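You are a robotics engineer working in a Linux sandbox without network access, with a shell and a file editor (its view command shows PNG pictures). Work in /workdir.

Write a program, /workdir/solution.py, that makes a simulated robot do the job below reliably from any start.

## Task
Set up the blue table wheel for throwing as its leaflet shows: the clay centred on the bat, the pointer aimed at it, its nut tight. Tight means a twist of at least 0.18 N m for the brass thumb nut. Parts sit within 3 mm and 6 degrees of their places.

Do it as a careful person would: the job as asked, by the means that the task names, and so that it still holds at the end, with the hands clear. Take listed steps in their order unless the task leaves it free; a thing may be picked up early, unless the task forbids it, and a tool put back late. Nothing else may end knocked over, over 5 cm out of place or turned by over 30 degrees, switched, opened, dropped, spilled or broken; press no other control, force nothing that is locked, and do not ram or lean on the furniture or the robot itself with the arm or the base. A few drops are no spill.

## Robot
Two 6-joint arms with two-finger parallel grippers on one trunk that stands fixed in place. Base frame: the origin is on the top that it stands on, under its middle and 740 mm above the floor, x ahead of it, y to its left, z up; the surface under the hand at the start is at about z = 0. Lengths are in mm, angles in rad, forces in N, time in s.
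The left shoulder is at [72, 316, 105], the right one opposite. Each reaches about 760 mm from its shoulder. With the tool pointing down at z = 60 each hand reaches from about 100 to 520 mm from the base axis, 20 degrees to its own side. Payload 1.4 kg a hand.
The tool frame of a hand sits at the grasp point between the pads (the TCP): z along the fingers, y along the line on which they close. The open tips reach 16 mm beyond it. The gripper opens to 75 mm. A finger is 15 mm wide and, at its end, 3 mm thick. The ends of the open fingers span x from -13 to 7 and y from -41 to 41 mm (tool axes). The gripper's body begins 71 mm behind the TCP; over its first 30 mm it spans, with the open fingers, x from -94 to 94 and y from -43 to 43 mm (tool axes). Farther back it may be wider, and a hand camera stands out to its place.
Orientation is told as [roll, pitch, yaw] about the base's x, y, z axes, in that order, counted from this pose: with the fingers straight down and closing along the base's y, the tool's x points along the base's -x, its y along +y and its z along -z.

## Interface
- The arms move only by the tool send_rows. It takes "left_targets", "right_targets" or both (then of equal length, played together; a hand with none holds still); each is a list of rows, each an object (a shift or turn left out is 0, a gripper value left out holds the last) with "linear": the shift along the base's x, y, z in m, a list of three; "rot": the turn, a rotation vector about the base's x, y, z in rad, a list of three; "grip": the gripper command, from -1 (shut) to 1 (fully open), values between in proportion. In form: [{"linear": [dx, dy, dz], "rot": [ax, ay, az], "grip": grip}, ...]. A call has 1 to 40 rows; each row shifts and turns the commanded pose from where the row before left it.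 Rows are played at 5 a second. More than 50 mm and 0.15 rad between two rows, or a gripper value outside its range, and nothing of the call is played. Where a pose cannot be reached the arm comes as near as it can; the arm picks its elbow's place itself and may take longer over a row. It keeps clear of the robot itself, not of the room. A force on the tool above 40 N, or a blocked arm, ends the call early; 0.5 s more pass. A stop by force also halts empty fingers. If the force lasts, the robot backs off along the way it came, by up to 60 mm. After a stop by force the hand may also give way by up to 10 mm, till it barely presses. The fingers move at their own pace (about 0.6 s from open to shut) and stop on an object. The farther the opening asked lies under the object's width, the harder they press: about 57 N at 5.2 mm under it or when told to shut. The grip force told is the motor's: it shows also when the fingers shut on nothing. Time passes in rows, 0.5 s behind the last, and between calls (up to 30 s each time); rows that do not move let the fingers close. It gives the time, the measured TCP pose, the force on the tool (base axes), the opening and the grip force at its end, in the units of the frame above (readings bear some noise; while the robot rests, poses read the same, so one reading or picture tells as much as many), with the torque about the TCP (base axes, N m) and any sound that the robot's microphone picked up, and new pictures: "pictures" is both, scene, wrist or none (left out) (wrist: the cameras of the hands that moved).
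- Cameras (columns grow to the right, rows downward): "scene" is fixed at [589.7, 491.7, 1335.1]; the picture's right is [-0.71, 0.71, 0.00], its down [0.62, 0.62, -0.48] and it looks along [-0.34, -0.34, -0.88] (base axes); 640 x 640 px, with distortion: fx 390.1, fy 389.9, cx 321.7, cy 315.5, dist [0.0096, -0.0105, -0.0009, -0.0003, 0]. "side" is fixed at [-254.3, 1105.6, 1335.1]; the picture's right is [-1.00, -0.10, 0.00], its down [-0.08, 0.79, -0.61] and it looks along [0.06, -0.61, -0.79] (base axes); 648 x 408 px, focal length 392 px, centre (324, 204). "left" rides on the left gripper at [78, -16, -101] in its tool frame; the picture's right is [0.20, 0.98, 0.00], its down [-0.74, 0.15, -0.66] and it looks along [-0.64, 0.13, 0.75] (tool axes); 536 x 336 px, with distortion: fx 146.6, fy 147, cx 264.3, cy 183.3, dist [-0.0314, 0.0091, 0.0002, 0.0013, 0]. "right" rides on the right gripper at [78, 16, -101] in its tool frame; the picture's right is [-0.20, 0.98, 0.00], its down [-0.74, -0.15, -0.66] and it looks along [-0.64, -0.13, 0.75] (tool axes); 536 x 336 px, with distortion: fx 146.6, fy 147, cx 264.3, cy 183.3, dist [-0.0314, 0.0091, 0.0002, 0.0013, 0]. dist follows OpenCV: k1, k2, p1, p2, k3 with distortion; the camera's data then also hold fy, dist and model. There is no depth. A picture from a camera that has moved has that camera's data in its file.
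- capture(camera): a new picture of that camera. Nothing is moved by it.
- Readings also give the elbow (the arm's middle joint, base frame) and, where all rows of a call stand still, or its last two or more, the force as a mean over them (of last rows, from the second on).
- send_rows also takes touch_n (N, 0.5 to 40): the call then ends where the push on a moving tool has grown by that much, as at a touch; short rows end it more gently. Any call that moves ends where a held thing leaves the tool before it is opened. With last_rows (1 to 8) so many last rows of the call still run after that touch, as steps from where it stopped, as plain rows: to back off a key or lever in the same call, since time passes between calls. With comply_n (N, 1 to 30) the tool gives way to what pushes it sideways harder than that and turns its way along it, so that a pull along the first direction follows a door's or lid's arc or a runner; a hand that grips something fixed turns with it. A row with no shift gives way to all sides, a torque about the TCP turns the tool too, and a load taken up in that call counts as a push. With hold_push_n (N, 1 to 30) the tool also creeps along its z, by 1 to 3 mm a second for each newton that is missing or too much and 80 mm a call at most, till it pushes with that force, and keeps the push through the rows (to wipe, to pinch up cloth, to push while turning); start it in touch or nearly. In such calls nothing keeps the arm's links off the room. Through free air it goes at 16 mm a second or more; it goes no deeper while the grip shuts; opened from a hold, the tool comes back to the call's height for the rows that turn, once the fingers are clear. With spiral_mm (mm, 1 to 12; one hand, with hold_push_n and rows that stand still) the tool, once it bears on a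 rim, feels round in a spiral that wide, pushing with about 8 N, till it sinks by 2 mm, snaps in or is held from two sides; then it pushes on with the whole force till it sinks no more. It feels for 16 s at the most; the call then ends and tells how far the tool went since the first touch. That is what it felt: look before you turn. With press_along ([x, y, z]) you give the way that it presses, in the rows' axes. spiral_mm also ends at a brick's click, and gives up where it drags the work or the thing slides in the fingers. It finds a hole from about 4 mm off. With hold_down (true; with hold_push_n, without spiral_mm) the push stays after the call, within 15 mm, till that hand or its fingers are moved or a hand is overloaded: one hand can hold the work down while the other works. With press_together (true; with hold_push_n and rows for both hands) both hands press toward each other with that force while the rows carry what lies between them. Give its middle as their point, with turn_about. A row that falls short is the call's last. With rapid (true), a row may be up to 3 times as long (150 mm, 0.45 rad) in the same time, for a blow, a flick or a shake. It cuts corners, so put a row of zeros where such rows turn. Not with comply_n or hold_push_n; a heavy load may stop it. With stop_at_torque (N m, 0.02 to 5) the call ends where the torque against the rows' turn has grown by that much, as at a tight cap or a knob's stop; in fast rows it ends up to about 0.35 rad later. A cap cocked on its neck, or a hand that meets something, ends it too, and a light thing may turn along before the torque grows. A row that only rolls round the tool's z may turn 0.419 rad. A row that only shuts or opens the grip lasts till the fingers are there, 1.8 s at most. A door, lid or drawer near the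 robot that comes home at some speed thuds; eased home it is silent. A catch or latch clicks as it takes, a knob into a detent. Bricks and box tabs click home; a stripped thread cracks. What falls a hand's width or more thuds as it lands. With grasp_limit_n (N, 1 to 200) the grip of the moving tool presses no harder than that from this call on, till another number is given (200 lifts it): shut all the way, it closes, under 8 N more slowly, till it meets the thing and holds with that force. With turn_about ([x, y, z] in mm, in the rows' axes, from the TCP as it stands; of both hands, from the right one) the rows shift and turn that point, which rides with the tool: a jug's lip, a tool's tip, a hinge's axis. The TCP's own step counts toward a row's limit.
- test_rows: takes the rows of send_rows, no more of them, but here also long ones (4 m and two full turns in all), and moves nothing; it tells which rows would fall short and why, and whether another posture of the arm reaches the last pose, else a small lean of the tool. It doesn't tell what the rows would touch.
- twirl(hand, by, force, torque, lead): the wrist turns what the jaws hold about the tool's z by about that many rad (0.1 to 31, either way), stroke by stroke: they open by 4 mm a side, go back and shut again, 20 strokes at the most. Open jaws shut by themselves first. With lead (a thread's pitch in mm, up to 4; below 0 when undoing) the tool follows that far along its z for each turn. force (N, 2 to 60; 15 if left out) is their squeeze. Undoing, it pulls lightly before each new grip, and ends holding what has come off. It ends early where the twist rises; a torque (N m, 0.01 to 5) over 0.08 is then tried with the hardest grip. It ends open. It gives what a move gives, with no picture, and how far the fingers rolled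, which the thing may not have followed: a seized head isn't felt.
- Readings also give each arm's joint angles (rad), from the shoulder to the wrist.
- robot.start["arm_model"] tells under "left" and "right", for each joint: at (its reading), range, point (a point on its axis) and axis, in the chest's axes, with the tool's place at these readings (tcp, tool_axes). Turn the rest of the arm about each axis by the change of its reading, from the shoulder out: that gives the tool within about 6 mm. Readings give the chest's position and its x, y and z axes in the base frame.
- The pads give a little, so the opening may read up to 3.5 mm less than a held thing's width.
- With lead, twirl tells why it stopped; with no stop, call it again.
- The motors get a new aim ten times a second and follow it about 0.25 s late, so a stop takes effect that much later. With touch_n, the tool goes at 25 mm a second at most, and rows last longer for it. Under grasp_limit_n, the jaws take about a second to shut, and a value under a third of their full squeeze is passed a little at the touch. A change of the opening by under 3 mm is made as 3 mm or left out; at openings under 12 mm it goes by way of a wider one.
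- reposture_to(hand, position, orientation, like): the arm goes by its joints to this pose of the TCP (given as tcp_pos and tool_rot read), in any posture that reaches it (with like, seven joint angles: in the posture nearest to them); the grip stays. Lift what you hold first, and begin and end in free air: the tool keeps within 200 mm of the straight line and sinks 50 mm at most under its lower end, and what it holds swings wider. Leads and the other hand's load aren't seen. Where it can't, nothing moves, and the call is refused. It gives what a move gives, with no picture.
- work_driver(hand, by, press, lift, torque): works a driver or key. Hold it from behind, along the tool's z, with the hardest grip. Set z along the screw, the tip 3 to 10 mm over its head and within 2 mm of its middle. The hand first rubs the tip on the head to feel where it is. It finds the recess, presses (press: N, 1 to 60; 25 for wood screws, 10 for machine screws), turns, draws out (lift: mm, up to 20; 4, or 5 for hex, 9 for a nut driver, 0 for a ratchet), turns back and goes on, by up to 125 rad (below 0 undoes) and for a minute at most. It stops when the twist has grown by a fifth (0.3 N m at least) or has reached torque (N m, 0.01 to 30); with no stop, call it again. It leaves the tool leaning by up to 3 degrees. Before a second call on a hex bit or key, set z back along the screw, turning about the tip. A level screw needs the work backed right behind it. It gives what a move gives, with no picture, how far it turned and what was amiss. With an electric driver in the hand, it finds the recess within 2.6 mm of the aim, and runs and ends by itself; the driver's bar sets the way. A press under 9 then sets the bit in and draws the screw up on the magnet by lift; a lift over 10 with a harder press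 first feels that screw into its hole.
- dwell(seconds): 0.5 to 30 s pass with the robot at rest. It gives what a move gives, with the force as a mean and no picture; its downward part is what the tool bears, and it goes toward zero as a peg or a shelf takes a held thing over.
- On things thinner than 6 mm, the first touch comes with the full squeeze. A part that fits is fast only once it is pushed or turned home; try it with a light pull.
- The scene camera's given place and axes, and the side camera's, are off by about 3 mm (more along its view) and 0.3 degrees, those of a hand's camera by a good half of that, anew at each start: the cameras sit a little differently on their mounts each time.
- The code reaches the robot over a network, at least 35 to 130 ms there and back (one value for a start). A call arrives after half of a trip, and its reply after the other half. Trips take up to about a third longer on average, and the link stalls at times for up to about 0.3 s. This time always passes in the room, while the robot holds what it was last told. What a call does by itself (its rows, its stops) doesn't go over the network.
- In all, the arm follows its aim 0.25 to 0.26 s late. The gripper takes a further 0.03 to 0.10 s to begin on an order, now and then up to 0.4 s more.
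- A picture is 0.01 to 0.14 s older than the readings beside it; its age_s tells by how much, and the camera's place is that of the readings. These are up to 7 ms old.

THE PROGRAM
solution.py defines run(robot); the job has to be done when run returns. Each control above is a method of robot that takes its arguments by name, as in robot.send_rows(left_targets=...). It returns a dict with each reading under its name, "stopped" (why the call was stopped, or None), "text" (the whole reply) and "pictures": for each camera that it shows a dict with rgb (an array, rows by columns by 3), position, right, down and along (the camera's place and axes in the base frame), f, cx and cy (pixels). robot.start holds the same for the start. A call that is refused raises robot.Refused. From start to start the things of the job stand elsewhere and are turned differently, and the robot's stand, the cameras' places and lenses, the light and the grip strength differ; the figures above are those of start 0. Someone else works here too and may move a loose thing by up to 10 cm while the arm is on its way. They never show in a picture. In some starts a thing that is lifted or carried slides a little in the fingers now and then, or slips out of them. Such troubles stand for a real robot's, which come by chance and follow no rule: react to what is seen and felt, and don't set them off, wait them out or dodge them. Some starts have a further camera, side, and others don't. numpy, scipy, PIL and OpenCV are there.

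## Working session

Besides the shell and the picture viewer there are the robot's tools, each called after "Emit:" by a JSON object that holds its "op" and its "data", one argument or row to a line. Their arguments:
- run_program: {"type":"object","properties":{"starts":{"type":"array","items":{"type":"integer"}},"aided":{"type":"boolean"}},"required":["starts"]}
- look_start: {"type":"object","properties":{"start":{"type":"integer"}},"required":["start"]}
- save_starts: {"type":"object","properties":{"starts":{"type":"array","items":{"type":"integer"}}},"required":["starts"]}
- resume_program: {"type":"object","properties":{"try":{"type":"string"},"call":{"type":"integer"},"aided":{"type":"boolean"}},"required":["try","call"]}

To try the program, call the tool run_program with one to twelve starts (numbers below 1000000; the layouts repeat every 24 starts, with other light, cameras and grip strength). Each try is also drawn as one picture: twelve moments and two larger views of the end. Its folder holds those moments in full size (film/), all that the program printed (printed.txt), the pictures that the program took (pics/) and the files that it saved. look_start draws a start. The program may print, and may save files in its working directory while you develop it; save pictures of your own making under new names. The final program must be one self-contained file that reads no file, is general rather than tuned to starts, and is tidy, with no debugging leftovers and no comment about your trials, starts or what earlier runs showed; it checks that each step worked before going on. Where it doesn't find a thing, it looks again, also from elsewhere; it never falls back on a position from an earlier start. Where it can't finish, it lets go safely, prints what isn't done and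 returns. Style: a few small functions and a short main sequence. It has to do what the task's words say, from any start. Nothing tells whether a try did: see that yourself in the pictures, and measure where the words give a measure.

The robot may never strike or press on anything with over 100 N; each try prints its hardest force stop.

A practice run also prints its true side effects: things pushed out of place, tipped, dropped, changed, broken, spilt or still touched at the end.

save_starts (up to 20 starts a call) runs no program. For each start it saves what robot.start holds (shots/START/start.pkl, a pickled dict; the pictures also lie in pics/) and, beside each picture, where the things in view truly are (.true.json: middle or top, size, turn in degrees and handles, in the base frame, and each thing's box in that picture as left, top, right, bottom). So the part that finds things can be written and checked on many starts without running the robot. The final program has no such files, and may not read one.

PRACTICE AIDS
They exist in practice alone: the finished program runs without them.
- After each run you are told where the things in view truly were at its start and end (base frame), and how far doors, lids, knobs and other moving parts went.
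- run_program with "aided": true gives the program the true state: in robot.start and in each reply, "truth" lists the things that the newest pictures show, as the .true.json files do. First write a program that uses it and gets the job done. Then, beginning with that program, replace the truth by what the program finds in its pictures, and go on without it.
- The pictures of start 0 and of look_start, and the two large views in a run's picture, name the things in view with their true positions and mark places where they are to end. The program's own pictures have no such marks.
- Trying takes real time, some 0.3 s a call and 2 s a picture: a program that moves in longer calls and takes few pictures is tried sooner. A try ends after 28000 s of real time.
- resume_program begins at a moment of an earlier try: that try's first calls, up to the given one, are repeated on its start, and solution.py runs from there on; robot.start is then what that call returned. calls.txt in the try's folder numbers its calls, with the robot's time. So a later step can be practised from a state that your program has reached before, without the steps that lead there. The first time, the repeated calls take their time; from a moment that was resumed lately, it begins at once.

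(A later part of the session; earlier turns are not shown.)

```bash
cd /workdir && cat src/75_grasps.py src/85_nut.py src/90_main.py
```

```text
# --------------------------------------------------------------------- grasps

PAD = np.array([(7.1, 0, -40), (7.1, 0, 16), (-3.5, 0, 16), (-53, 0, -40)])


def pinch(point, heading, tilt, depth, lean=0.0):
    """The tool with its pads centred on a point and reaching some depth below it."""
    outline = place(tool((0, 0, 0), 0, tilt), PAD)
    low = outline[:, 2].argmin()
    z = outline[low, 2] + depth
    x = np.mean([np.interp(z, side[:, 2], side[:, 0]) for side in (outline[low::-1], outline[low:])])
    return pose(point, heading * Z) @ spin(lean, X) @ tool((-x, 0, -z), 0, tilt)


class Grasp(NamedTuple):
    tool: np.ndarray   # in the part's frame
    askew: np.ndarray  # the same before the fingers have lined the part up
    point: np.ndarray  # between the pads
    width: float
    cost: float
    lie: np.ndarray    # how the part rests when it is taken so


# The ways in which a part may rest on a level face.
UPRIGHT = np.eye(4)
ROD_SIDE, PIN_OVER = pose(6 * Z, np.pi / 2 * Y), pose(10 * Z, np.pi * Y)
NUT_SIDE, NUT_OVER = pose(13.2 * Z, np.pi / 2 * Y), pose(14.2 * Z, np.pi * Y)
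POINTER_END, POINTER_OVER = pose(11 * Z, -np.pi / 2 * Y), pose(14.8 * Z, np.pi * X)
POINTER_SIDES = [pose(11 * Z, side * np.pi / 2 * X) for side in (1, -1)]
STEEP = range(-40, 56, 5)
SKEWS = -0.2, -0.1, 0.1, 0.2


def grasps(spots, width, depth, tilts, best_tilt, lie=UPRIGHT, skews=()):
    """All pinches at the spots (point, heading, lean, cost) of a part that rests so."""
    found = []
    for (point, heading, lean, cost), tilt, skew in itertools.product(spots, tilts, (0, *skews)):
        point = np.array(point, float)
        T = inv(lie) @ pinch(place(lie, point), heading, tilt * DEG, depth, lean)
        askew = pose(point + abs(skew) * width / 2 * lie[2, 2] * Z, skew * X) @ pose(-point) @ T
        found.append(Grasp(T, askew, point, width, cost + abs(tilt - best_tilt) / 120 + 0.8 * abs(skew) ** 0.5, lie))
    return found


def around(point, n, first=0.0, cost=0.0):
    return [(point, first + a, 0, cost) for a in turns(n)]


class Kind(NamedTuple):
    """How a part is handled."""
    grasps: list
    gap: float       # from each open finger to the part
    force: float     # the most that it is squeezed with
    mass: float
    symmetry: int    # how many turns about its axis look the same
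    sink: float      # how far it goes down onto its seat
    waits: tuple = (UPRIGHT,)  # how it may be put down between two grasps


KINDS = {
    'pan': Kind(grasps([((118.6 * np.cos(a), 118.6 * np.sin(a), 32), a + side * np.pi / 2, side * 0.185, abs(a - np.pi / 2) / 3)
                        for a in np.arange(30, 151, 10) * DEG for side in (1, -1)], 3.8, 14, range(-10, 51, 10), 15),
                12, 200, 0.15, 1, 16),
    'head': Kind(grasps(around((0, 0, 20), 2, np.pi / 2), 51, 10, range(0, 51, 5), 20), 8.5, 200, 0.4, 2, 18),
    'pin': Kind(grasps(around((0, 0, 5), 24), 12, 3, range(0, 61, 10), 10) +
                grasps(around((0, 0, 8), 2) + around((0, 0, 10.5), 2, 0, 0.1), 12, 4, STEEP, -30, ROD_SIDE, (-0.5, -0.25, 0.25, 0.5)) +
                grasps(around((0, 0, 3), 24), 12, 4.5, STEEP, 45, PIN_OVER), 9, 200, 0, 24, 12, (ROD_SIDE,)),
    'bat': Kind(grasps(around((69.5, 0, 9), 2, np.pi / 2) + around((-69.5, 0, 9), 2, np.pi / 2), 17, 7.5, range(-5, 56, 5), 15),
                7.5, 200, 0.2, 2, 10),
    'ball': Kind(grasps(around((0, 0, 19), 24), 52, 8, range(0, 51, 10), 15), 12, 6, 0.12, 24, 0),
    'post': Kind(grasps([spot for z in (50, 65, 80, 100) for spot in around((0, 0, z), 4, 0, z / 400)], 12, 10, range(30, 81, 5), 45) +
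                 grasps([spot for z in (60, 80, 100) for spot in around((0, 0, z), 2, 0, z / 400)], 12, 4, STEEP, -20,
                        ROD_SIDE, (-0.3, 0.3)), 19, 200, 0.05, 4, 30, (ROD_SIDE,)),
    'pointer': Kind(grasps(around((0, 0, 8), 2), 22, 5.5, range(-10, 56, 5), 20, skews=SKEWS) +
                    grasps([spot for x in (30, 45, 60) for spot in around((x, 0, 5), 2, 0, x / 150)], 12, 3.5, range(-10, 56, 5), 20,
                           skews=SKEWS) +
                    grasps(around((40, 0, 5), 2), 12, 4, range(-60, 41, 5), -40, POINTER_END) +
                    grasps(around((45, 0, 5), 2), 12, 4, STEEP, 0, POINTER_OVER) +
                    [g for lie in POINTER_SIDES for g in grasps(around((45, 0, 5), 2), 9, 4, STEEP, 0, lie)],
                    8, 200, 0.02, 1, 26, (UPRIGHT, POINTER_END)),
    'nut': Kind(grasps(around((0, 0, 8.5), 24), 26.4, 4.5, range(10, 56, 5), 25) +
                grasps(around((0, 0, 9.5), 2), 26.4, 4.5, STEEP, -30, NUT_SIDE) +
                grasps(around((0, 0, 8), 24), 26.4, 3.5, STEEP, 45, NUT_OVER), 10, 200, 0.05, 24, 4.5, (UPRIGHT, NUT_SIDE)),
}


def lies_of(name):
    return list({id(grasp.lie): grasp.lie for grasp in KINDS[name].grasps}.values()) if name in KINDS else [UPRIGHT]


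def backed_off(T, name):
    """Where the open hand waits before it takes a part, and goes after it has let go."""
    return lifted(T, 10) @ pose(-50 * Z) if name == 'post' else lifted(T, 50 if name == 'ball' else 32)


def like(T, name):
    return [T @ spin(a) for a in turns(KINDS[name].symmetry)]


def drop_at(spot):
    """A part that is not upright may be let go this far over the top."""
    return 0 if spot[2, 2] > 0.9 else 10


class Hold(NamedTuple):
    merit: float
    arm: Arm
    grasp: Grasp
    opening: float


class Planner:
    """Chooses the hand and the grasp for a part."""

    def __init__(self, cell, part):
        self.cell, self.part, self.kind = cell, part, KINDS[part.name]
        self.solids, self.known = cell.solids([part]), {}

    def ease(self, hold, T, rise):
        if T[2, 2] > 0 or abs(T[2, 1]) > 0.7:
            return -1.0
        key = hold.arm.side, hold.opening, rise, (T.round(2) + 0.0).tobytes()
            ease = 1.0
            for at in (T, lifted(T, max(rise + 7, 16)), backed_off(T, self.part.name)):
                if ease > 0:
                    ease = min(ease, hold.arm.ease(at, hold.opening, self.solids))
            self.known[key] = ease

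    def sift(self, holds, poses, rise, taking=False):
        """Those of the holds that also serve at one of the poses, best first."""
        rated = [(hold, max(self.ease(hold, T @ (hold.grasp.askew if taking else hold.grasp.tool), rise) for T in poses)) for hold in holds]
        return sorted([hold._replace(merit=min(hold.merit, ease - hold.grasp.cost)) for hold, ease in rated if ease > 0],
                      key=lambda hold: -hold.merit)

    def holds(self, lie):
        gap = self.kind.gap if lie is UPRIGHT else 7
        return [Hold(1 - grasp.cost, arm, grasp, grasp.width + 2 * gap)
                for grasp in self.kind.grasps if grasp.lie is lie for arm in self.cell.arms]

    def plan(self, T, seats, detour=True):
        """(merit, hold, spot): the hold for the part at T, and where to put it down if it can't go to a seat in one."""
        now = max(lies_of(self.part.name), key=lambda lie: (T @ inv(lie))[2, 2])
        first = self.sift(self.holds(now), [T], self.kind.sink * (now is UPRIGHT), taking=True)
        best = max([(hold.merit, hold, None) for hold in self.sift(first, seats, self.kind.sink)[:1]] + [(-9, None, None)],
                   key=lambda way: way[0])
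        for lie in self.kind.waits:
            if best[0] < 0.3 and first and (lie is UPRIGHT or now is not UPRIGHT):
                last = self.sift([hold for hold in self.holds(lie) if hold.merit > 0.3], seats, self.kind.sink)[:24]
                for spot in self.spots(lie):
                    onward = self.sift(last, [spot], 0)
                    hither = onward and onward[0].merit - 0.35 > best[0] and self.bring(first[:30 if lie is now else 120], spot)
                    if hither and min(hither[0].merit, onward[0].merit) - 0.35 > best[0]:
                        best = min(hither[0].merit, onward[0].merit) - 0.35, hither[0], spot
        for spot in self.spots(now, *self.kind.waits) if detour and first and best[1] is None else ():
            hither = self.bring(first[:60], spot)
            if hither and self.plan(spot, seats, False)[0] > -0.3:
                return hither[0].merit, hither[0], spot
        return best

    def bring(self, holds, spot):
        return self.sift(holds, like(lifted(spot, drop_at(spot)), self.part.name), 0)

    def spots(self, *lies):
        """Free places round the wheel where the part may wait."""
        wheel = self.cell.named('wheel')[0].pose
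        for lie, (x, y) in itertools.product(lies, ((0, 220), (-100, -235), (-40, -215), (-30, 290))):
            centred = pose(-place(lie, self.part.shape.middle) * [1, 1, 0]) @ lie
            for heading in turns(24)[:24 // self.kind.symmetry] if lie is UPRIGHT else turns(12):
                spot = pose(place(wheel, np.array([x, y, 0])) * [1, 1, 0], heading * Z) @ centred
                if self.is_free(spot):
                    yield spot

    def is_free(self, spot):
        points = place(lifted(spot, 16), self.part.shape.points)
        return room(np.c_[points, np.zeros(len(points))], self.solids, 15) > 0.95


# -------------------------------------------------------------------- the nut

NUT_OPENING = 40
NUT_SEAT = 125.5  # over the post's foot; its thread takes 6 mm higher
TIGHT = 0.33      # N m as read, which leaves 0.18 N m beyond the joints' friction


def on_nut(nut, heading, tilt):
    return pinch(nut.pose[:3, 3] + 8.5 * Z, heading, tilt, 4.5)


def stroke_room(cell, nut):
    """The arm and tilt with which the nut can be turned farthest in one grip, and the headings to go through."""
    solids, runs = cell.solids([nut]), []
    for arm, tilt in itertools.product(cell.arms, np.arange(35, 56, 5) * DEG):
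        def easy(heading):
            return min(arm.ease(lifted(on_nut(nut, heading, tilt), h), NUT_OPENING, solids) for h in (2, -6)) > 0.6
        runs += [(arm, tilt, list(run)[:21]) for good, run in itertools.groupby(np.arange(120, -121, -5) * DEG, easy) if good]
    return max(runs, key=lambda run: len(run[2]) - 12 * run[1])


def swing(arm, centre, angle, sink=0.0, **options):
    """Turns the hand about the upright through a point."""
    start, shares = arm.pose, np.linspace(0, 1, int(abs(angle) / 0.1) + 2)[1:]
    poses = [pose(centre - sink * min(4 * s, 1) * Z, angle * s * Z) @ pose(-centre) @ start for s in shares]
    return arm.send([arm.aim(T) for T in poses], **options)


def wring(arm, centre, angle):
    """Turns on in small steps; tells whether the twist came up to a tight one."""
    start = arm.pose
    while offset(start, arm.pose)[5] > angle + 4 * DEG:
        swing(arm, centre, -5 * DEG)
        arm.send([arm.reading] * 2)
        log('   twist', arm.twist)
        if arm.twist > TIGHT:
            return True
    return False


def tighten(cell, nut, post):
    """Screws the nut down stroke by stroke, then wrings it tight."""
    arm, tilt, headings = stroke_room(cell, nut)
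    angle, snug = headings[-1] - headings[0], False
    park(arm.other)
    arm.travel(lifted(on_nut(nut, headings[0], tilt), 25), NUT_OPENING)
    arm.look(nut, post)
    arm.reach(lifted(on_nut(nut, headings[0], tilt), 15))
    for _ in range(int(12 * 2 * np.pi / -angle)):
        nut.loosen([0.1, 0.1, 0.4, 0.003, 0.003, 0], nut.pose)
        post.loosen([0.1, 0.1, 0.1, 0.005, 0.005, 0.02], post.pose)
        arm.look(nut, post)
        log('   NUT', nut.local[2, 3].round(1), snug)
        arm.reach(on_nut(nut, headings[0], tilt), 1.0)
        arm.grip(0, grasp_limit_n=200)
        if arm.opening < 18:
            raise Failed('the fingers missed the nut')
        start, centre = arm.pose, nut.pose[:3, 3]
        tight = snug and wring(arm, centre, angle)
        if not snug:
            snug = bool(swing(arm, centre, angle, 1.5, stop_at_torque=0.2)['stopped'])
        elif not tight:
            snug = False
        arm.grip(NUT_OPENING)
        if tight:
            arm.move(lifted(arm.pose, 25))
            if nut.local[2, 3] > NUT_SEAT + 2:
                raise Failed('the nut jams above the pointer')
            return
        swing(arm, centre, -offset(start, arm.pose)[5])
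    raise Failed('the nut does not come tight')


def aim_pointer(cell, pointer, post, seat):
    """The nut takes the post round within its play; a pinch on the pointer turns it back."""
    wheel, planner = post.parent, Planner(cell, pointer)
    holds = [hold._replace(opening=42) for hold in planner.holds(UPRIGHT) if hold.grasp.point[0] > 50 and hold.merit > 0.2]
    for hold in planner.sift(holds, [wheel.pose @ seat], 0)[:1]:
        arm = hold.arm
        park(arm.other)
        arm.travel(lifted(wheel.pose @ seat @ hold.grasp.tool, 25), hold.opening)
        for _ in range(5):
            post.put(post.T, [0.3, 0.3, 0.1, 0.005, 0.005, 0.06], wheel)
            pointer.put(pointer.T, [0.3, 0.3, 0.1, 0.003, 0.003, 0.06], post)
            fit = arm.look(wheel, pointer, post)[pointer]
            miss = offset(wheel.pose @ seat, pointer.pose)
            log('   AIM', miss * [1, 1, 1, 57, 57, 57])
            if fit > THERE and abs(miss[5]) < 1.6 * DEG:
                return
            arm.reach(wheel.pose @ seat @ hold.grasp.tool, pace=6, touch_n=10)
            arm.grip(0, grasp_limit_n=15)
            arm.grip(hold.opening)
            arm.move(lifted(arm.pose, 25))
    raise Failed('the pointer does not aim at the clay')


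# --------------------------------------------------------------------- the job

def leaflet(cell):
    """The steps in their order, each with its name."""
    (wheel,), (head,), (bat,), (ball,), (post,), (pointer,), (nut,) = map(
        cell.named, ('wheel', 'head', 'bat', 'ball', 'post', 'pointer', 'nut'))
    pans, pins = sorted(cell.named('pan'), key=lambda pan: pan.pose[1, 3]), cell.named('pin')
    aimed = lifted(SOCKET, DECK + 110.3) @ spin(np.pi / 2)
    return {
        'first pan half': lambda: install(cell, pans[0], wheel, lifted(spin(np.pi / 2), DECK)),
        'second pan half': lambda: install(cell, pans[1], wheel, lifted(spin(-np.pi / 2), DECK)),
        'head': lambda: install(cell, head, wheel, pose(94.3 * Z)),
        'first pin': lambda: install(cell, pins[0], head, pose((0, 58.1, 20))),
        'second pin': lambda: install(cell, pins[1], head, pose((0, -58.1, 20))),
        'bat': lambda: install(cell, bat, head, pose(20 * Z)),
        'clay': lambda: install(cell, ball, bat, pose(9 * Z)),
        'post': lambda: install(cell, post, wheel, lifted(SOCKET, DECK)),
        'pointer': lambda: install(cell, pointer, post, inv(post.T) @ aimed),
        'nut': lambda: install(cell, nut, post, pose((NUT_SEAT + 6) * Z)),
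        'tightening the nut': lambda: tighten(cell, nut, post),
        'aiming the pointer': lambda: aim_pointer(cell, pointer, post, aimed),
    }


def wake(cell):
    """Lifts the hands off the things that they start over."""
    for arm in cell.arms:
        out = (arm.pose[:3, 3] - arm.chain.links[0]) * [1, 1, 0]
        arm.move(pose(28 * Z - 50 * unit(out) * (norm(out) > 300)) @ arm.pose)


def stand_back(cell):
    """Puts down what is still held and takes both hands clear."""
    for arm in sorted(cell.arms, key=lambda arm: (bool(arm.held), -arm.pose[2, 3])):
        with contextlib.suppress(Failed, cell.robot.Refused):
            put_away(arm)
            park(arm)


def run(robot):
    cell, steps = Cell(robot), {'all of it': None}
    try:
        wake(cell)
        survey(cell)
        steps = leaflet(cell)
        for name in list(steps):
            log('STEP', name)
            steps[name]()
            del steps[name]
    except (Failed, robot.Refused) as trouble:
        log('FAILED', trouble)
        print(f'Stopped: {trouble}. Not done: {", ".join(steps)}.')
    stand_back(cell)
```

```bash
cd /workdir && cat src/80_handling.py
```

```text
# ------------------------------------------------------------------- handling

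HOME = 2.3  # a part that is this near the bottom of its seat is in
# Where the hands look from: the side, the arm's heading in degrees and how far it leans out.
OVERVIEWS = [[('left', 30, 0), ('left', 0, 0.5), ('left', -5, 0), ('left', -50, 0), ('right', 45, 0), ('right', 10, 0.1)],
             [('right', -10, 0), ('right', 25, 0.5), ('right', -25, 0), ('left', -28, 0), ('left', 30, 0.5), ('left', 50, 0)]]


def grasped(hold, part):
    """The pads have centred the part and lined it up with themselves."""
    arm = hold.arm
    part.attach(arm)
    part.T = part.T @ hold.grasp.askew @ inv(hold.grasp.tool)
    part.loosen([0.3, 2, 0.3, 0.1, 0.01, 0.05], arm.pose)
    part.settle(arm.pose @ inv(hold.grasp.tool), [9, 0.3, 9, 0.015, 1, 0.015], arm.pose, arm)
    arm.hold, arm.payload = hold, (place(part.local, part.shape.middle), KINDS[part.name].mass)


def may_slide(hold, part, sink=1.5, turn=0.005):
    """A held part may sink in the fingers and droop round the line between them."""
    pads = place(part.pose, hold.grasp.point)
    lever = norm((place(part.pose, part.shape.middle) - pads)[:2])
    part.loosen([0.1, 0.1, sink, 0.002, 0.002, 0.002], pose(pads))
    part.loosen([0, 0, 0, 0, turn + lever / 1500, 0], pose(pads - hold.arm.pose[:3, 3]) @ hold.arm.pose)


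def park(arm):
    T = arm.lookout(-25 * arm.chain.sign)[6]
    if norm(offset(arm.pose, T)[:3]) > 30:
        arm.travel(T)


def overview(cell, places):
    """Pictures of the whole top from above."""
    views = []
    for side, azimuth, out in places:
        arm = cell.arms[side == 'right']
        if arm.other.q[0] > 0.3 or arm.other.q[1] > 0.3:
            park(arm.other)
        arm.travel(arm.lookout(azimuth, out)[6], 75)
        views.append(arm.view())
        arm.look(view=views[-1])
    return views


def survey(cell):
    """Looks over the whole top, and once more from other places if a part is still missing."""
    for places in OVERVIEWS:
        cell.seek(overview(cell, places))
        if not cell.missing:
            return
    raise Failed('not found: ' + ', '.join(part.name for part in cell.missing))


def visit(cell, arms, points, distances, worth, obstacles=()):
    """Takes a hand to where its camera sees these points well; gives the arm, or None if there is no such place."""
    solids, ways = cell.solids() + list(obstacles), []
    for arm, distance, heading, tilt in itertools.product(arms, distances, turns(24), (5, 25, 40, 55, 70, 85)):
        T = tool(points.mean(0), heading, tilt * DEG) @ pose((-40, 0, -distance))
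        ease, eye = arm.ease(T, 75, solids), (T @ arm.camera.local)[:3, 3]
        if ease > 0.2:
            seen = unhidden(eye, points, [thing for thing in cell.things if not thing.held]).mean()
            ways.append((min(ease, 0.7) + 2 * seen - distance / 300 + worth(eye), arm, T))
    for _, arm, T in sorted(ways, key=lambda way: -way[0])[:12:3]:
        with contextlib.suppress(Failed):
            if not arm.other.held:
                park(arm.other)
            arm.travel(T, 75)
            log('   watch', arm.side, round(_, 2), show(T))
            return arm


def ring(point, radius):
    return point + rod(radius, 0, 0, sides=8)


def loose_round(cell, point):
    return [thing for thing in cell.things if thing.name in LOOKS and thing.name != 'wheel' and not thing.parent
            and norm(place(thing.pose, thing.shape.middle) - point) < 100 + thing.shape.radius]


def look_round(cell, point, radius, distance, views, count):
    """Adds pictures of a place, each taken from another side."""
    points = ring(point, radius)
    points[:, 2] = cell.ground(points).clip(0, 130) + 8
    for _ in range(count):
        sights = [unit(view.camera.pose[:3, 3] - points.mean(0)) for view in views]
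        arm = visit(cell, cell.arms, points, [distance], lambda eye: min(
            [3 * norm(unit(eye - points.mean(0)) - sight) for sight in sights] + [2]) + unit(eye - points.mean(0))[2])
        if arm:
            views.append(arm.view())
            arm.look(*loose_round(cell, point), view=views[-1])
            views[-1].blank_known()


def weigh(part, views, T, sigma):
    """Puts the part at T and corrects it by the pictures; gives how much of its edges is found, and how much is in sight."""
    part.put(T, 1e-3 * np.ones(6))
    part.loosen(sigma, pose(place(T, part.shape.middle)))
    for view in views[::-1]:
        view.observe(part, True)
    matches = [view.match(part, False) for view in views]
    return sum(match.support for match in matches), sum(match.support / (match.fit + 0.01) + 1 for match in matches)


def best_pose(cell, part, views, point, reach):
    """Puts the part at the pose about a point that the pictures bear out best; gives the share of its edges that fits."""
    belief, best = cell.belief, (0, 0, None)
    mean, cov = belief.mean, belief.cov
    for T, lie in cell.hunt(part, lies_of(part.name), views, point, reach)[:5]:
        for at, sigma, bonus in ((cell.levelled(part, T, lie), [3, 3, 0.4, 0.004, 0.004, 0.1], 0.06), (T, [3, 3, 3, 0.06, 0.06, 0.1], 0)):
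            belief.mean, belief.cov = mean.copy(), cov.copy()
            found, shown = weigh(part, views, at, sigma)
            log('      try', show(part.pose), round(found), round(found / shown, 2), cell.bears(part, part.pose, 5))
            if cell.bears(part, part.pose, 5):
                best = max(best, (found + (bonus - SEEN) * shown, found / shown, (at, sigma)), key=lambda b: b[0])
    belief.mean, belief.cov = mean, cov
    if best[2]:
        weigh(part, views, *best[2])
    return best[1]


def likely_places(cell, part):
    """Where the thing was last, then where its colour shows, then farther off; each with how widely to search."""
    last = place(part.pose, part.shape.middle) * [1, 1, 0]
    yield from [(last, 50), (last, 110)]
    for places in OVERVIEWS * (part.name in LOOKS):
        yield from [(place(T, part.shape.middle) * [1, 1, 0], 25) for T, _ in guesses(overview(cell, places), part.name)]
    yield from [(last + 180 * way, 90) for way in (Y, -Y, -X, X)]


def find_again(cell, part):
    """Looks for a thing that is not where it was, and makes sure of it from near."""
    away = [thing for thing in cell.things if part in (thing, thing.parent)]
    cell.things[:] = [thing for thing in cell.things if thing not in away]
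    for thing in loose_round(cell, part.pose[:3, 3]):
        thing.loosen([3, 3, 0, 0, 0, 0.04], thing.pose)
    for point, reach in likely_places(cell, part):
        views, before = [], (cell.belief.mean.copy(), cell.belief.cov.copy())
        look_round(cell, point, reach, 100 + 1.5 * reach, views, 3)
        if views and best_pose(cell, part, views, point, reach) > SEEN:
            point = place(part.pose, part.shape.middle) * [1, 1, 0]
            look_round(cell, point, part.shape.radius / 2, 50 + part.shape.radius, views, 2)
            if best_pose(cell, part, views, point, 8) > FOUND:
                cell.things += away
                return
        cell.belief.mean, cell.belief.cov = before
    raise Failed(f'the {part.name} is lost')


def release(hold, part):
    hold.arm.payload = NO_LOAD
    hold.arm.grip(hold.opening)
    hold.arm.move(backed_off(hold.arm.pose, part.name), pace=10)


def close_in(hold, part, share):
    """Takes the open fingers down to the part, but for a share of the way."""
    arm = hold.arm
    for _ in range(2):
        T = part.pose @ hold.grasp.askew
        goal = between(T, backed_off(T, part.name), share)
        arm.reach(goal, 1.5 if share else 0.7, pace=6, touch_n=10)
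        if norm(offset(arm.pose, goal)[:3]) < 4:
            return
    arm.balked.append(T)
    release(hold, part)
    raise Lost(part, 'cannot be reached so')


def take(hold, part):
    """Picks the part up and draws it clear of where it lay."""
    arm, kind = hold.arm, KINDS[part.name]
    rack = [part.parent] if part.parent in arm.cell.named('rack') else []
    park(arm.other)
    arm.travel(backed_off(part.pose @ hold.grasp.askew, part.name), hold.opening)
    part.loosen(TURNED * (not rack), pose(part.pose[:3, 3]))
    for share in (1, 0.55, 0):
        if max(fit for body, fit in arm.look(*rack, part).items() if body in (*rack, part)) < THERE and share:
            raise Lost((*rack, part)[0], 'is not where it was')
        close_in(hold, part, share)
    arm.look(part)
    arm.grip(0, grasp_limit_n=kind.force)
    if abs(arm.opening - hold.grasp.width) > 6 or arm.opening < 2:
        release(hold, part)
        raise Lost(part, 'was missed by the fingers')
    grasped(hold, part)
    arm.move(lifted(arm.pose, kind.sink + 6), pace=6)
    arm.move(lifted(arm.pose, 15))
    may_slide(hold, part)
    arm.look(part)


class Placing:
    """A held part on its way to a seat on a base; without a base the seat is on the top."""

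    def __init__(self, hold, part, base, seat):
        self.hold, self.arm, self.part, self.base, self.seat = hold, hold.arm, part, base, seat
        self.rim, self.watcher = KINDS[part.name].sink if base else 0, None

    def over(self, height):
        return lifted(self.base.pose @ self.seat if self.base else self.seat, height)

    @property
    def miss(self):
        return offset(self.over(0), self.part.pose)

    def tool(self, height):
        return self.over(height) @ inv(self.part.local)

    def look(self):
        both = self.part, *[self.base] * bool(self.base)
        fit = self.arm.look(*both)[self.part]
        if self.watcher:
            self.watcher.look(*both[::-1])
        return fit

    def bumped(self, turn):
        """Looks after a touch, which may rock a loose base and turn a round part in the fingers."""
        if self.base and self.base.parent:
            self.base.loosen([0.2, 0.2, 0, 0.02, 0.02, 0.01], self.base.pose)
        if self.part.held and KINDS[self.part.name].symmetry > 4:
            may_slide(self.hold, self.part, 0.2, turn)
        return self.look()

    def arrive(self):
        self.arm.travel(self.tool(self.rim + 16))
        may_slide(self.hold, self.part)
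        if self.base and self.part.name in ('ball', 'post', 'pointer', 'nut'):
            self.watch()

    def watch(self):
        """One camera tells distance poorly, so the free hand comes to look from the side."""
        point, chain, cell = self.over(self.rim + 3)[:3, 3], self.arm.chain, self.arm.cell
        taken = [self.arm.bulk(chain.frames(chain.joints(self.tool(height))[0])) for height in (0, self.rim + 16)]
        sight = unit((point - self.arm.camera.pose[:3, 3]) * [1, 1, 0])
        self.watcher = visit(cell, [self.arm.other], ring(point, 8), (100, 140, 190),
                             lambda eye: -abs(unit((point - eye) * [1, 1, 0]) @ sight), taken)
        if self.watcher:
            self.watcher.look(*cell.named('wheel'))

    def hover(self):
        for height in (10, 4):
            self.look()
            self.arm.reach(self.tool(self.rim + height), 0.2 + height / 8, pace=5)
        self.bumped(0)

    def touch_down(self, depth=4, force=5):
        self.arm.move(self.tool(-depth), pace=2, touch_n=force)
        self.bumped(0.02)
        log('   left', self.miss[:3])

    def feel(self):
        self.arm.send([self.arm.reading] * 3, hold_push_n=8, spiral_mm=3, press_along=[0, 0, -1])
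        self.bumped(0.06)
        log('   left after spiral', self.miss[:3])

    def is_under(self, height, within=5):
        return self.miss[2] < height and norm(self.miss[:2]) < within

    def lower(self):
        """Goes down from touch to touch and feels round where the part bears on a ledge; tells whether it got home."""
        ledge = self.rim
        for force in (5, 7, 9, 11):
            self.touch_down(force=force)
            if not self.is_under(max(ledge - 1.5, HOME)) and self.is_under(np.inf, 2):
                self.feel()
            if self.is_under(HOME) or not self.is_under(ledge - 1.5):
                break
            ledge = self.miss[2]
            self.arm.move(self.tool(ledge + 1))
        return self.is_under(HOME)

    def insert(self):
        for attempt in range(6):
            if attempt and not self.watcher:
                self.watch()
            self.hover()
            if self.lower():
                return
            self.arm.move(lifted(self.arm.pose, self.rim + 12 - self.miss[2]), pace=4)
            if attempt % 2:
                self.part.loosen(*self.part.slack)
                self.part.loosen(TURNED, self.part.pose)
            self.bumped(0.01)
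        raise Failed(f'the {self.part.name} does not go into its place')

    def stand(self):
        self.hover()
        self.touch_down(0.5, 3)

    def let_go(self):
        part = self.part
        log('   SEAT', self.miss * [1, 1, 1, 57, 57, 57])
        part.attach(self.base)
        release(self.hold, part)
        part.put(self.seat, [0.7, 0.7, 0.3, 0.02, 0.02, 0.03] if self.rim else [1.5, 1.5, 0.5, 0.02, 0.02, 0.03], self.base)
        fit = self.bumped(0)
        log('   FREE', self.miss * [1, 1, 1, 57, 57, 57])
        if fit < SEEN:
            raise Lost(part, 'is not where it was put')


def carry(planner, hold, base, seats):
    """Brings the held part to over that one of the seats at which the arm is most at ease."""
    ways = [Placing(hold, planner.part, base, T) for seat in seats for T in like(seat, planner.part.name)]
    placing = max(ways, key=lambda way: planner.ease(hold, way.over(drop_at(way.seat)) @ hold.grasp.tool, way.rim))
    placing.arrive()
    return placing


def set_down(planner, hold, spots):
    placing = carry(planner, hold, None, spots)
    placing.stand()
    placing.let_go()


def fetch(cell, part, base, seat):
    """Brings a part to just over its seat, if need be by way of a free spot."""
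    for _ in range(5):
        planner = Planner(cell, part)
        merit, hold, spot = planner.plan(part.pose, like(base.pose @ seat, part.name))
        if hold is None:
            break
        log('PLAN', part.name, hold.arm.side, round(merit, 2), spot is not None, show(hold.grasp.tool))
        take(hold, part)
        if spot is None:
            return carry(planner, hold, base, [seat])
        set_down(planner, hold, [spot])
    raise Failed(f'neither hand can take the {part.name} to its place')


def put_away(arm):
    """Puts down what the hand holds, at a free spot if it can."""
    for part in arm.held:
        planner = Planner(arm.cell, part)
        with contextlib.suppress(Failed):
            set_down(planner, arm.hold, list(planner.spots(*planner.kind.waits)) or [part.pose])
    for part in arm.held:
        part.attach(None)
        arm.move(lifted(arm.pose, -part.pose[2, 3]), pace=4, touch_n=5)
        part.put(arm.pose @ inv(arm.hold.grasp.tool), SURPRISE)
        release(arm.hold, part)


def install(cell, part, base, seat):
    """Puts a part on its seat and sees that it sits there."""
    for _ in range(8):
        try:
            placing = fetch(cell, part, base, seat)
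            if placing.rim:
                placing.insert()
            else:
                placing.stand()
            placing.let_go()
            if placing.is_under(HOME + 0.7, 5 if placing.rim else 1.6):
                return
            log('NOTE off its seat')
        except Lost as lost:
            log('NOTE', lost)
            if part.held:
                hold = part.parent.hold
                part.attach(None)
                release(hold, part)
            find_again(cell, lost.thing)
        except Failed as trouble:
            log('NOTE', trouble)
            for arm in cell.arms:
                put_away(arm)
            find_again(cell, part.parent if part.parent in cell.named('rack') else part)
    raise Failed(f'the {part.name} does not stay in its place')
```

```bash
cd /workdir && cat build.py devhook.py xdrop.py devlib.py ed.py lg4.sh lg3.sh lg2.sh t7.py
```

```text
import glob,sys
def source(upto='99'): return ''.join(open(f).read() for f in sorted(glob.glob('/workdir/src/[0-9]*.py')) if f.split('/')[-1][:2]<=upto)
if __name__=='__main__':
    s=source().rstrip()+'\n'
    for f in sys.argv[1:]: s+='\n\n'+open(f).read()
    open('/workdir/solution.py','w').write(s); compile(s,'solution.py','exec'); print(len(s.splitlines()),'lines')
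exec(open('/workdir/devlib.py').read())
LOGF=open('log.txt','w',buffering=1); REC=[]; os.makedirs('ov',exist_ok=True)
def log(*a): print(*a,file=LOGF)
START=int(os.getcwd().split('start')[-1].split('_')[0]) if 'start' in os.getcwd() else -1
_call=Arm.call
def call(self,control,**o):
    before=self.reading; r=_call(self,control,**o); k=len(REC)
    pics={s:{**p,'rgb':cv2.imencode('.png',p['rgb'])[1]} for s,p in (r.get('pictures') or {}).items() if s in('left','right')}
    REC.append((control,o,{**r,'pictures':pics})); h=self.side
    if 'pictures' not in o:
        rows=o.get(h+'_targets',[]); want=sum((np.array(x['linear'])*1000 for x in rows),np.zeros(3))
        extra=[x for x in r['text'].split('\n') if x and not x.startswith(('left_','right_','time:','chest')) and 'allow a turn' not in x]
        log(f"{k} t{r['time']} {h[0]} n{len(rows)}",{a:b for a,b in o.items() if 'targets' not in a} or '','at',self.pose[:3,3].round(1),'want',want.round(1),'lag',(self.reading[:3,3]-before[:3,3]-want).round(1),'F',self.force,'M',r[h+'_wrist_torque'],'w',self.opening,r[h+'_finger_force'],r['stopped'] or '',extra or '')
    return r
Arm.call=call
_look=Arm.look; _match=View.match; SNAP={}; MAH={}
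def match(self,body,thorough):
    m=_match(self,body,thorough); A=body.motion_against(self.camera); C=A@body.belief.cov@A.T
    g=m.pull+m.information@m.move; MAH[body]=np.sqrt(max(0,g@np.linalg.pinv(m.information+m.information@C@m.information,1e-12)@g)); return m
View.match=match
def look(self,*wanted,view=None):
    view=view or self.view(); k=len(REC)-1; SNAP[k]=snapshot(self,wanted); before=self.pose; was={b:b.local for b in self.cell.things}; fit=_look(self,*wanted,view=view)
    def mv(b):
        d=offset(was[b],b.local); return f'({d[:3].round(1)}{norm(d[3:])/DEG:.1f})' if norm(d[:3])>.8 or norm(d[3:])>.02 else ''
    log(f'   look{k} {self.side[0]}',(offset(before,self.pose)*[1,1,1,57.3,57.3,57.3]).round(1),' '.join(f"{b.name[:4].upper() if b in wanted else b.name[:4]}{'*' if b.parent is self else ''}:{f:.2f}{f'!{MAH[b]:.0f}' if MAH[b]>4.5 and f>SEEN else ''}{mv(b)}" for b,f in fit.items() if f>0 or b in wanted))
    truth_log(self,wanted)
    cv2.imwrite(f'ov/{k:03d}.jpg',overlay(view,[b for b in fit if fit[b]>0],2,fit),[1,88]); return fit
Arm.look=look
def truth_log(arm,wanted):
    tr=REC[-1][2].get('truth'); W=arm.cell.named('wheel')
    if not tr or not W or not wanted: return
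    e=[f'{b.name} {truth_error(b,W[0],tr,START)}' for b in wanted if b.name!='wheel']
    log('      ERR',*e)
def dump(): pickle.dump((REC,SNAP),open('rec.pkl','wb'))
_init=Cell.__init__
def init(self,robot):
    _init(self,robot); REC.append(('start',{},{**robot.start,'pictures':{s:{**p,'rgb':cv2.imencode('.png',p['rgb'])[1]} for s,p in robot.start['pictures'].items() if s in('left','right')}}))
Cell.__init__=init
go=run
def run(robot):
    try: go(robot)
    except Failed as e: log('FAILED',e); print('FAILED',e)
    finally: dump()
def resumed(robot,run,k):
    cell,arm,view,wanted=restore(run,k); cell.robot=robot; cell.missing=[]; del REC[1:]
    for a in cell.arms: a.read(robot.start)
    _look(arm,*wanted,view=view); return cell,arm
_find=find_again; _best=best_pose
def best_pose(cell,part,views,point,reach):
    t=time.time(); f=_best(cell,part,views,point,reach); log('   HUNT',part.name,len(views),point.round(),reach,'->',round(f,2),show(part.pose),f'{time.time()-t:.0f}s'); truth_log(cell.arms[0],[part])
    for v in views[-3:]: cv2.imwrite(f'ov/h{len(REC):03d}_{views.index(v)}.jpg',overlay(v,[part],2),[1,88])
    return f
def find_again(cell,part):
    _find(cell,part); log('   FOUND',part.name,show(part.pose)); truth_log(cell.arms[0],[part])
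DROP=dict(left=None,done={}); _send=Arm.send; _grasped=grasped; DICE=np.random.default_rng(START+1000)
def grasped(hold,part):
    _grasped(hold,part); DROP['left']=None
    if DROP['done'].get(part,0)<1: DROP['left']=int(DICE.integers(3,22)); DROP['done'][part]=DROP['done'].get(part,0)+1
def send(self,readings,opening=None,**o):
    if self.held and DROP['left'] is not None and 'pictures' not in o:
        j=DROP['left']
        if j<len(readings):
            rows=rows_along([self.reading,*(list(readings)+[readings[-1]]*3)[:j+3]],None); rows[j]['grip']=grip_for(self.opening+16); DROP['left']=None
            r=self.call('send_rows',**{self.side+'_targets':rows}); log('NOTE DROP',self.held[0].name,self.pose[:3,3].round())
            raise Lost(self.held[0],'slipped out of the fingers')
        DROP['left']-=len(readings)
    return _send(self,readings,opening,**o)
Arm.send=send
def go(robot):
    cell=Cell(robot); wake(cell); survey(cell); steps=leaflet(cell)
    for name in list(steps)[:10]:
        log('STEP',name)
        try: steps[name]()
        except Failed as e:
            log('FAILED',e); print('FAILED',name,e); stand_back(cell)
            if name in('head','bat','post'): break
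    stand_back(cell)
import pickle,json,time,os
np.set_printoptions(precision=2,suppress=True,linewidth=200)
def truth_poses(things):
    out=[]
    for t in things:
        c=np.array(t['centre'],float); y=np.radians(t['yaw']); n=t['name']; z0=t['foot_top_z'][0]
        k={'splash pan half':('pan',0,(0,-61.5),0),'aluminium head':('head',90,(0,0),0),'small red bat':('bat',90,(0,0),0),'stiff clay ball':('ball',0,(0,0),0),'bat pin':('pin',0,(0,0),12),
           'gauge post':('post',0,(0,0),0),'gauge pointer':('pointer',180,(-44.5,0),0),'brass thumb nut':('nut',0,(0,0),0),'table wheel':('wheel',90,(0,0),0),'pin rack':('rack',90,(0,0),0)}.get(n)
        if k: out.append((k[0],pose((c[0],c[1],z0+k[3]),(y+np.radians(k[1]))*Z)@pose((*k[2],0))))
    return out
def layout_truth(n):
    import glob
    n%=24; seen={}
    for f in sorted(glob.glob(f'/workdir/shots/{n}/pics/*.true.json')):
        for t in json.load(open(f))['things']: seen[t['name'],tuple(t['centre'])]=t
    out=truth_poses(seen.values()); names=[k for k,_ in out]
    if 'wheel' not in names: out.append(('wheel',pose((380,430 if n==15 else 230 if n in(0,1,4,9,10,11,12,14) else 130,0))))
    return sorted(out,key=lambda o:o[0]!='wheel')
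def overlay(view,bodies,sc=2,fit=None,colour=(0,255,0)):
    im=cv2.resize((255*(view.image[:,:,::-1]/255)**.7).astype(np.uint8),None,fx=sc,fy=sc,interpolation=cv2.INTER_CUBIC)
    for b in bodies:
        E=view.edges(b,b.pose)
        if len(E):
            for u,v in (view.pixels(place(inv(view.camera.pose)@b.pose,E[:,:3]))+.5)*sc-.5: cv2.circle(im,(int(round(u)),int(round(v))),0 if sc<4 else 1,colour if not fit or fit.get(b,0)>SEEN else (0,0,255),-1)
    return im
def sd(b,other=None):
    A=b.motion_against(other); C=A@b.belief.cov@A.T; return np.sqrt(np.diag(C))*[1,1,1,57.3,57.3,57.3]
def show(T): return np.r_[T[:3,3],np.degrees(Rotation.from_matrix(T[:3,:3]).as_rotvec())].round(1)
def snapshot(arm,wanted):
    c=arm.cell; nodes=c.arms+c.things
    return dict(mean=c.belief.mean.copy(),cov=c.belief.cov.astype(np.float64),side=arm.side,payload=[a.payload for a in c.arms],wanted=[c.things.index(w) for w in wanted],
        things=[(b.name,[k for k,v in ALLSH().items() if v is b.shape][0],b.T.copy(),b.index,nodes.index(b.parent) if b.parent else None) for b in c.things])
def decode(r): return {**r,'pictures':{s:{**p,'rgb':cv2.imdecode(p['rgb'],1)} for s,p in r['pictures'].items()}}
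_RUNS={}
def restore(run,k):
    import glob
    if run not in _RUNS: _RUNS[run]=pickle.load(open(glob.glob(f'/workdir/runs/{run}*')[0]+'/rec.pkl','rb'))
    REC,SNAP=_RUNS[run]; S=SNAP[k]
    class R: start=decode(REC[0][2])
    c=Cell(R); r=decode(REC[k][2])
    for a,p in zip(c.arms,S['payload']): a.payload=p; a.read(r)
    c.things.clear()
    for n,sh,T,i,p in S['things']: b=Body(c.belief,T,(),None,ALLSH()[sh],n); b.index=i; c.things.append(b)
    for b,(n,sh,T,i,p) in zip(c.things,S['things']): b.parent=None if p is None else (c.arms+c.things)[p]
    c.belief.mean,c.belief.cov=S['mean'].copy(),S['cov'].copy(); arm=[a for a in c.arms if a.side==S['side']][0]
    return c,arm,arm.view(r['pictures'][arm.side]),[c.things[i] for i in S['wanted']]
def ALLSH(): return {**SHAPES,'BENCH':BENCH,'TRUNK':TRUNK,'REST':REST}

CENTRE={'post':('gauge post',(0,0,68)),'pin':('bat pin',(0,0,-1)),'head':('aluminium head',(0,0,10)),'bat':('small red bat',(0,0,4.5)),'ball':('stiff clay ball',(0,0,22.1)),'nut':('brass thumb nut',(0,0,7.1)),'pointer':('gauge pointer',(44.5,0,7.4)),'pan':('splash pan half',(0,61.5,20)),'rack':('pin rack',(0,0,15))}
def truth_error(b,wheel,tr,start):
    n=start%24; Wt=pose((380,430 if n==15 else 230 if n in(0,1,4,9,10,11,12,14) else 130,0)); name,c=CENTRE[b.name]; T=Wt@inv(wheel.pose)@b.pose; p=place(T,np.array(c,float))
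    c=[t for t in tr if t['name']==name]
    if not c: return None
    t=min(c,key=lambda t:norm(p-t['centre'])); return np.r_[p-t['centre'],np.degrees(np.arccos(min(1,T[2,2]))),t['tilt']].round(1)
def sub(f,*pairs):
    import glob
    f=glob.glob(f"/workdir/src/{f}*")[0] if f[0].isdigit() else f
    s=open(f).read()
    for a,b in pairs:
        assert s.count(a)==1,(f,a,s.count(a)); s=s.replace(a,b)
    open(f,"w").write(s)
def cut(f,a,b,new):
    import glob
    f=glob.glob(f"/workdir/src/{f}*")[0] if f[0].isdigit() else f
    s=open(f).read(); i=s.index(a); j=s.index(b,i+1) if b else len(s)
    open(f,"w").write(s[:i]+new+s[j:])
#!/bin/bash
sed -E 's/ +/ /g; s/\[ /[/g; s/ \]/]/g' runs/$1*/log.txt | awk -v a="${2:-STEP}" -v b="${3:-ZZZZ}" '$0~a{f=1} $0~b{f=0} f' | awk '/HUNT|FOUND/{p=1; printf "\n%s",$0; next} /ERR/{if(p)printf " |%s",$0; p=0; next} {p=0} /STEP|NOTE|FAIL|PLAN|passed its limit/{printf "\n%s",substr($0,1,100)}' ; echo
#!/bin/bash
# lg3.sh RUN from to: looks (wanted only), notes and truth errors on one line
sed -E 's/ +/ /g; s/\[ /[/g; s/ \]/]/g' runs/$1*/log.txt | awk -v a="$2" -v b="${3:-ZZZZ}" '$0~a{f=1} $0~b{f=0} f' | grep -E "look|PLAN|watch|left |SEAT|FREE|FAIL|stopped|NOTE|ERR|AIM|NUT|twist|STEP|grasp_limit" | sed -E 's/ (whee|pan|bat|rack|nut|poin|ball|head|pin|post)\*?:[0-9.!]+(\([^)]*\))?//g; s/ (look[0-9]+ .) \[[^]]*\]/ \1/; s/the force on the tool changed by as much as was asked.*/TOUCH/; s/ t[0-9.]+ (.) n[0-9]+ (\{[^}]*\})?.*\] w/ \1 \2 w/; s/stopped in row/@/' | awk '/ERR/{printf " |%s",$0; next}{printf "\n%s",$0}' | cut -c1-${4:-170}; echo
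#!/bin/bash
# lg2.sh RUN from-pattern [to-pattern] [width]: full log without the bystanders' fits
sed -E 's/ +/ /g; s/\[ /[/g; s/ \]/]/g' runs/$1*/log.txt | awk -v a="$2" -v b="${3:-ZZZZ}" '$0~a{f=1} $0~b{f=0} f' | grep -v -E "cand|route" | sed -E 's/ (whee|pan|bat|rack|nut|poin|ball|head|pin):[0-9.!]+(\([^)]*\))?//g; s/the force on the tool changed by as much as was asked.*/TOUCH/; s/stopped in row/@/' | cut -c1-${4:-190}
import build,sys; exec(build.source('90')); exec(open('devlib.py').read())
def log(*a): pass
def desc(T):
    z=T[:3,2]; y=T[:3,1]; h=np.degrees(np.arctan2(-y[0],y[1])); return f'h{h:.0f}t{np.degrees(np.arctan2(z@[np.cos(h*DEG),np.sin(h*DEG),0],-z[2])):.0f}'
def world(n):
    class R: start=pickle.load(open(f'shots/{n}/start.pkl','rb'))
    cell=Cell(R)
    for k,T in layout_truth(n):
        for b in [b for b in cell.missing if b.name==k][:1]: b.put(T,[1]*6); cell.enter(b)
    return cell
def fake_install(cell,part,base,seat):
    global out
    out+=f' |{part.name[:4]}'
    for leg in range(3):
        m,hold,spot=Planner(cell,part).plan(part.pose,like(base.pose@seat,part.name))
        if not hold: out+=' NONE'; break
        out+=f' {hold.arm.side[0]}{m:.2f}'
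        if spot is None: break
        out+=f' via{spot[:2,3].round()}'.replace('. ',',').replace('.]',']'); part.put(spot,[1]*6)
    part.put(seat,[1]*6,base)
def fake_tighten(cell,nut,post):
    global out
    a,t,H=stroke_room(cell,nut); out+=f' |{a.side[0]} t{t/DEG:.0f} {(H[0]-H[-1])/DEG:.0f}'
def fake_aim(cell,pointer,post,seat):
    global out
    P=Planner(cell,pointer); h=P.sift([h._replace(opening=42) for h in P.holds(UPRIGHT) if h.grasp.point[0]>50],[post.parent.pose@seat],0); out+=f' |aim {h[0].arm.side[0]}{h[0].merit:.2f}' if h else ' NONE'
if __name__=='__main__':
    install,tighten,aim_pointer=fake_install,fake_tighten,fake_aim
    for n in map(int,sys.argv[1:]) if sys.argv[1:] else range(24):
        cell=world(n); out=f'{n} wy{cell.named("wheel")[0].pose[1,3]:.0f}'
        if cell.missing: print(n,'no truth for',[b.name for b in cell.missing]); continue
        for f in leaflet(cell).values(): f()
        print(out,flush=True)
```

```bash
cd /workdir && nproc && free -g && df -h . | tail -1 && du -sh runs && (timeout 560 python t7.py 0 2 3 5 6 7 8 9 10 11 > t7a.out 2>&1 & timeout 560 python t7.py 13 14 16 17 18 19 20 21 22 23 > t7b.out 2>&1; wait; cat t7a.out t7b.out)
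```

```text
2
               total        used        free      shared  buff/cache   available
Mem:               3           0           3           0           0           3
Swap:              0           0           0
/dev/vda        252G  2.6G   79G   4% /
913M	runs
0 wy230 |pan l0.90 |pan l0.64 |head l0.63 |pin l0.83 |pin l0.75 |bat l0.50 |ball l0.96 |post r0.80 |poin l0.53 via[358,489] l0.88 |nut l0.88 |l t40 95 |aim l0.52
2 wy130 |pan l0.84 |pan l0.70 |head l1.00 |pin r0.67 |pin r0.83 |bat r0.86 |ball r0.79 |post r0.84 |poin l0.58 |nut r0.79 |l t50 95 |aim l0.52
3 wy130 |pan l0.84 |pan l0.70 |head l1.00 |pin r0.67 |pin r0.83 |bat r0.86 |ball r0.79 |post r0.84 |poin l0.58 |nut r0.79 |l t50 95 |aim l0.52
5 wy130 |pan l0.84 |pan l0.70 |head r0.83 |pin l0.75 |pin r0.83 |bat r0.61 via[ 280,-105] l1.00 |ball l0.79 |post r0.84 |poin l0.29 via[419,328] l0.83 |nut r0.79 |l t50 95 |aim l0.52
6 wy130 |pan l0.84 |pan l0.70 |head l1.00 |pin r0.67 |pin r0.83 |bat r0.86 |ball r0.79 |post r0.84 |poin l0.48 via[362,377] l0.83 |nut r0.79 |l t50 95 |aim l0.52
7 wy130 |pan l0.84 |pan l0.70 |head l1.00 |pin r0.67 |pin r0.83 |bat r0.86 |ball r0.79 |post r0.84 |poin l0.48 via[328,459] l0.83 |nut r0.79 |l t50 95 |aim l0.52
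8 wy130 |pan l0.84 |pan l0.70 |head l1.00 |pin r0.67 |pin r0.83 |bat r0.86 |ball r0.79 |post r0.84 |poin l0.40 via[328,459] l0.83 |nut r0.79 |l t50 95 |aim l0.52
9 wy230 |pan l0.90 |pan l0.64 |head l0.63 |pin l0.83 |pin l0.75 |bat l0.50 |ball l0.96 |post r0.80 |poin l0.44 via[358,489] l0.88 |nut r0.53 via[280, -5] l0.92 |l t40 95 |aim l0.52
10 wy230 |pan l0.90 |pan l0.64 |head l0.63 |pin l0.83 |pin l0.75 |bat l0.50 |ball l0.96 |post r0.80 |poin l0.88 |nut l0.53 |l t40 95 |aim l0.52
11 wy230 |pan l0.90 |pan l0.64 |head l0.63 |pin l0.83 |pin l0.75 |bat l0.50 |ball l0.96 |post r0.80 |poin l0.37 via[392,407] l0.88 |nut r0.57 via[280, -5] l0.92 |l t40 95 |aim l0.52
13 wy130 |pan l0.84 |pan l0.70 |head l1.00 |pin r0.67 |pin r0.83 |bat r0.65 via[ 280,-105] l1.00 |ball l0.79 |post r0.84 |poin l0.17 via[380,306] l0.67 |nut r0.79 |l t50 95 |aim l0.52
14 wy230 |pan l0.90 |pan l0.64 |head l0.63 |pin l0.83 |pin l0.75 |bat l0.50 |ball l0.96 |post r0.80 |poin l0.40 via[358,489] l0.88 |nut r0.53 via[280, -5] l0.92 |l t40 95 |aim l0.52
16 wy130 |pan l0.84 |pan l0.70 |head r0.83 |pin r0.67 |pin r0.83 |bat r0.86 |ball l0.88 |post r0.84 |poin l0.42 |nut r0.79 |l t50 95 |aim l0.52
17 wy130 |pan l0.84 |pan l0.70 |head r0.83 |pin r0.67 |pin r0.83 |bat r0.86 |ball r0.79 |post r0.84 |poin l0.40 via[328,459] l0.83 |nut r0.79 |l t50 95 |aim l0.52
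18 wy130 |pan l0.84 |pan l0.70 |head r0.83 |pin r0.67 |pin r0.83 |bat r0.86 |ball l0.71 |post r0.84 |poin l0.12 via[362,377] l0.83 |nut r0.79 |l t50 95 |aim l0.52
19 wy130 |pan l0.84 |pan l0.70 |head l1.00 |pin r0.67 |pin r0.83 |bat r0.86 |ball r0.37 |post r0.84 |poin l0.46 |nut r0.79 |l t50 95 |aim l0.52
20 wy130 |pan l0.84 |pan l0.70 |head l1.00 |pin r0.67 |pin r0.83 |bat r0.86 |ball l0.79 |post r0.84 |poin l0.10 via[362,377] l0.83 |nut r0.48 via[ 280,-105] l0.83 |l t50 95 |aim l0.52
21 wy130 |pan l0.84 |pan l0.70 |head l1.00 |pin r0.67 |pin r0.83 |bat r0.86 |ball r0.79 |post r0.84 |poin l0.83 |nut r0.79 |l t50 95 |aim l0.52
22 wy130 |pan l0.84 |pan l0.70 |head l1.00 |pin r0.67 |pin r0.83 |bat r0.86 |ball r0.79 |post r0.84 |poin l0.48 via[362,377] l0.83 |nut r0.79 |l t50 95 |aim l0.52
23 wy130 |pan l0.84 |pan l0.70 |head r0.83 |pin r0.67 |pin r0.83 |bat r0.86 |ball r0.79 |post r0.84 |poin l0.40 via[328,459] l0.83 |nut r0.79 |l t50 95 |aim l0.52
```

```bash
cd /workdir && python build.py devhook.py
```

```text
1835 lines
```

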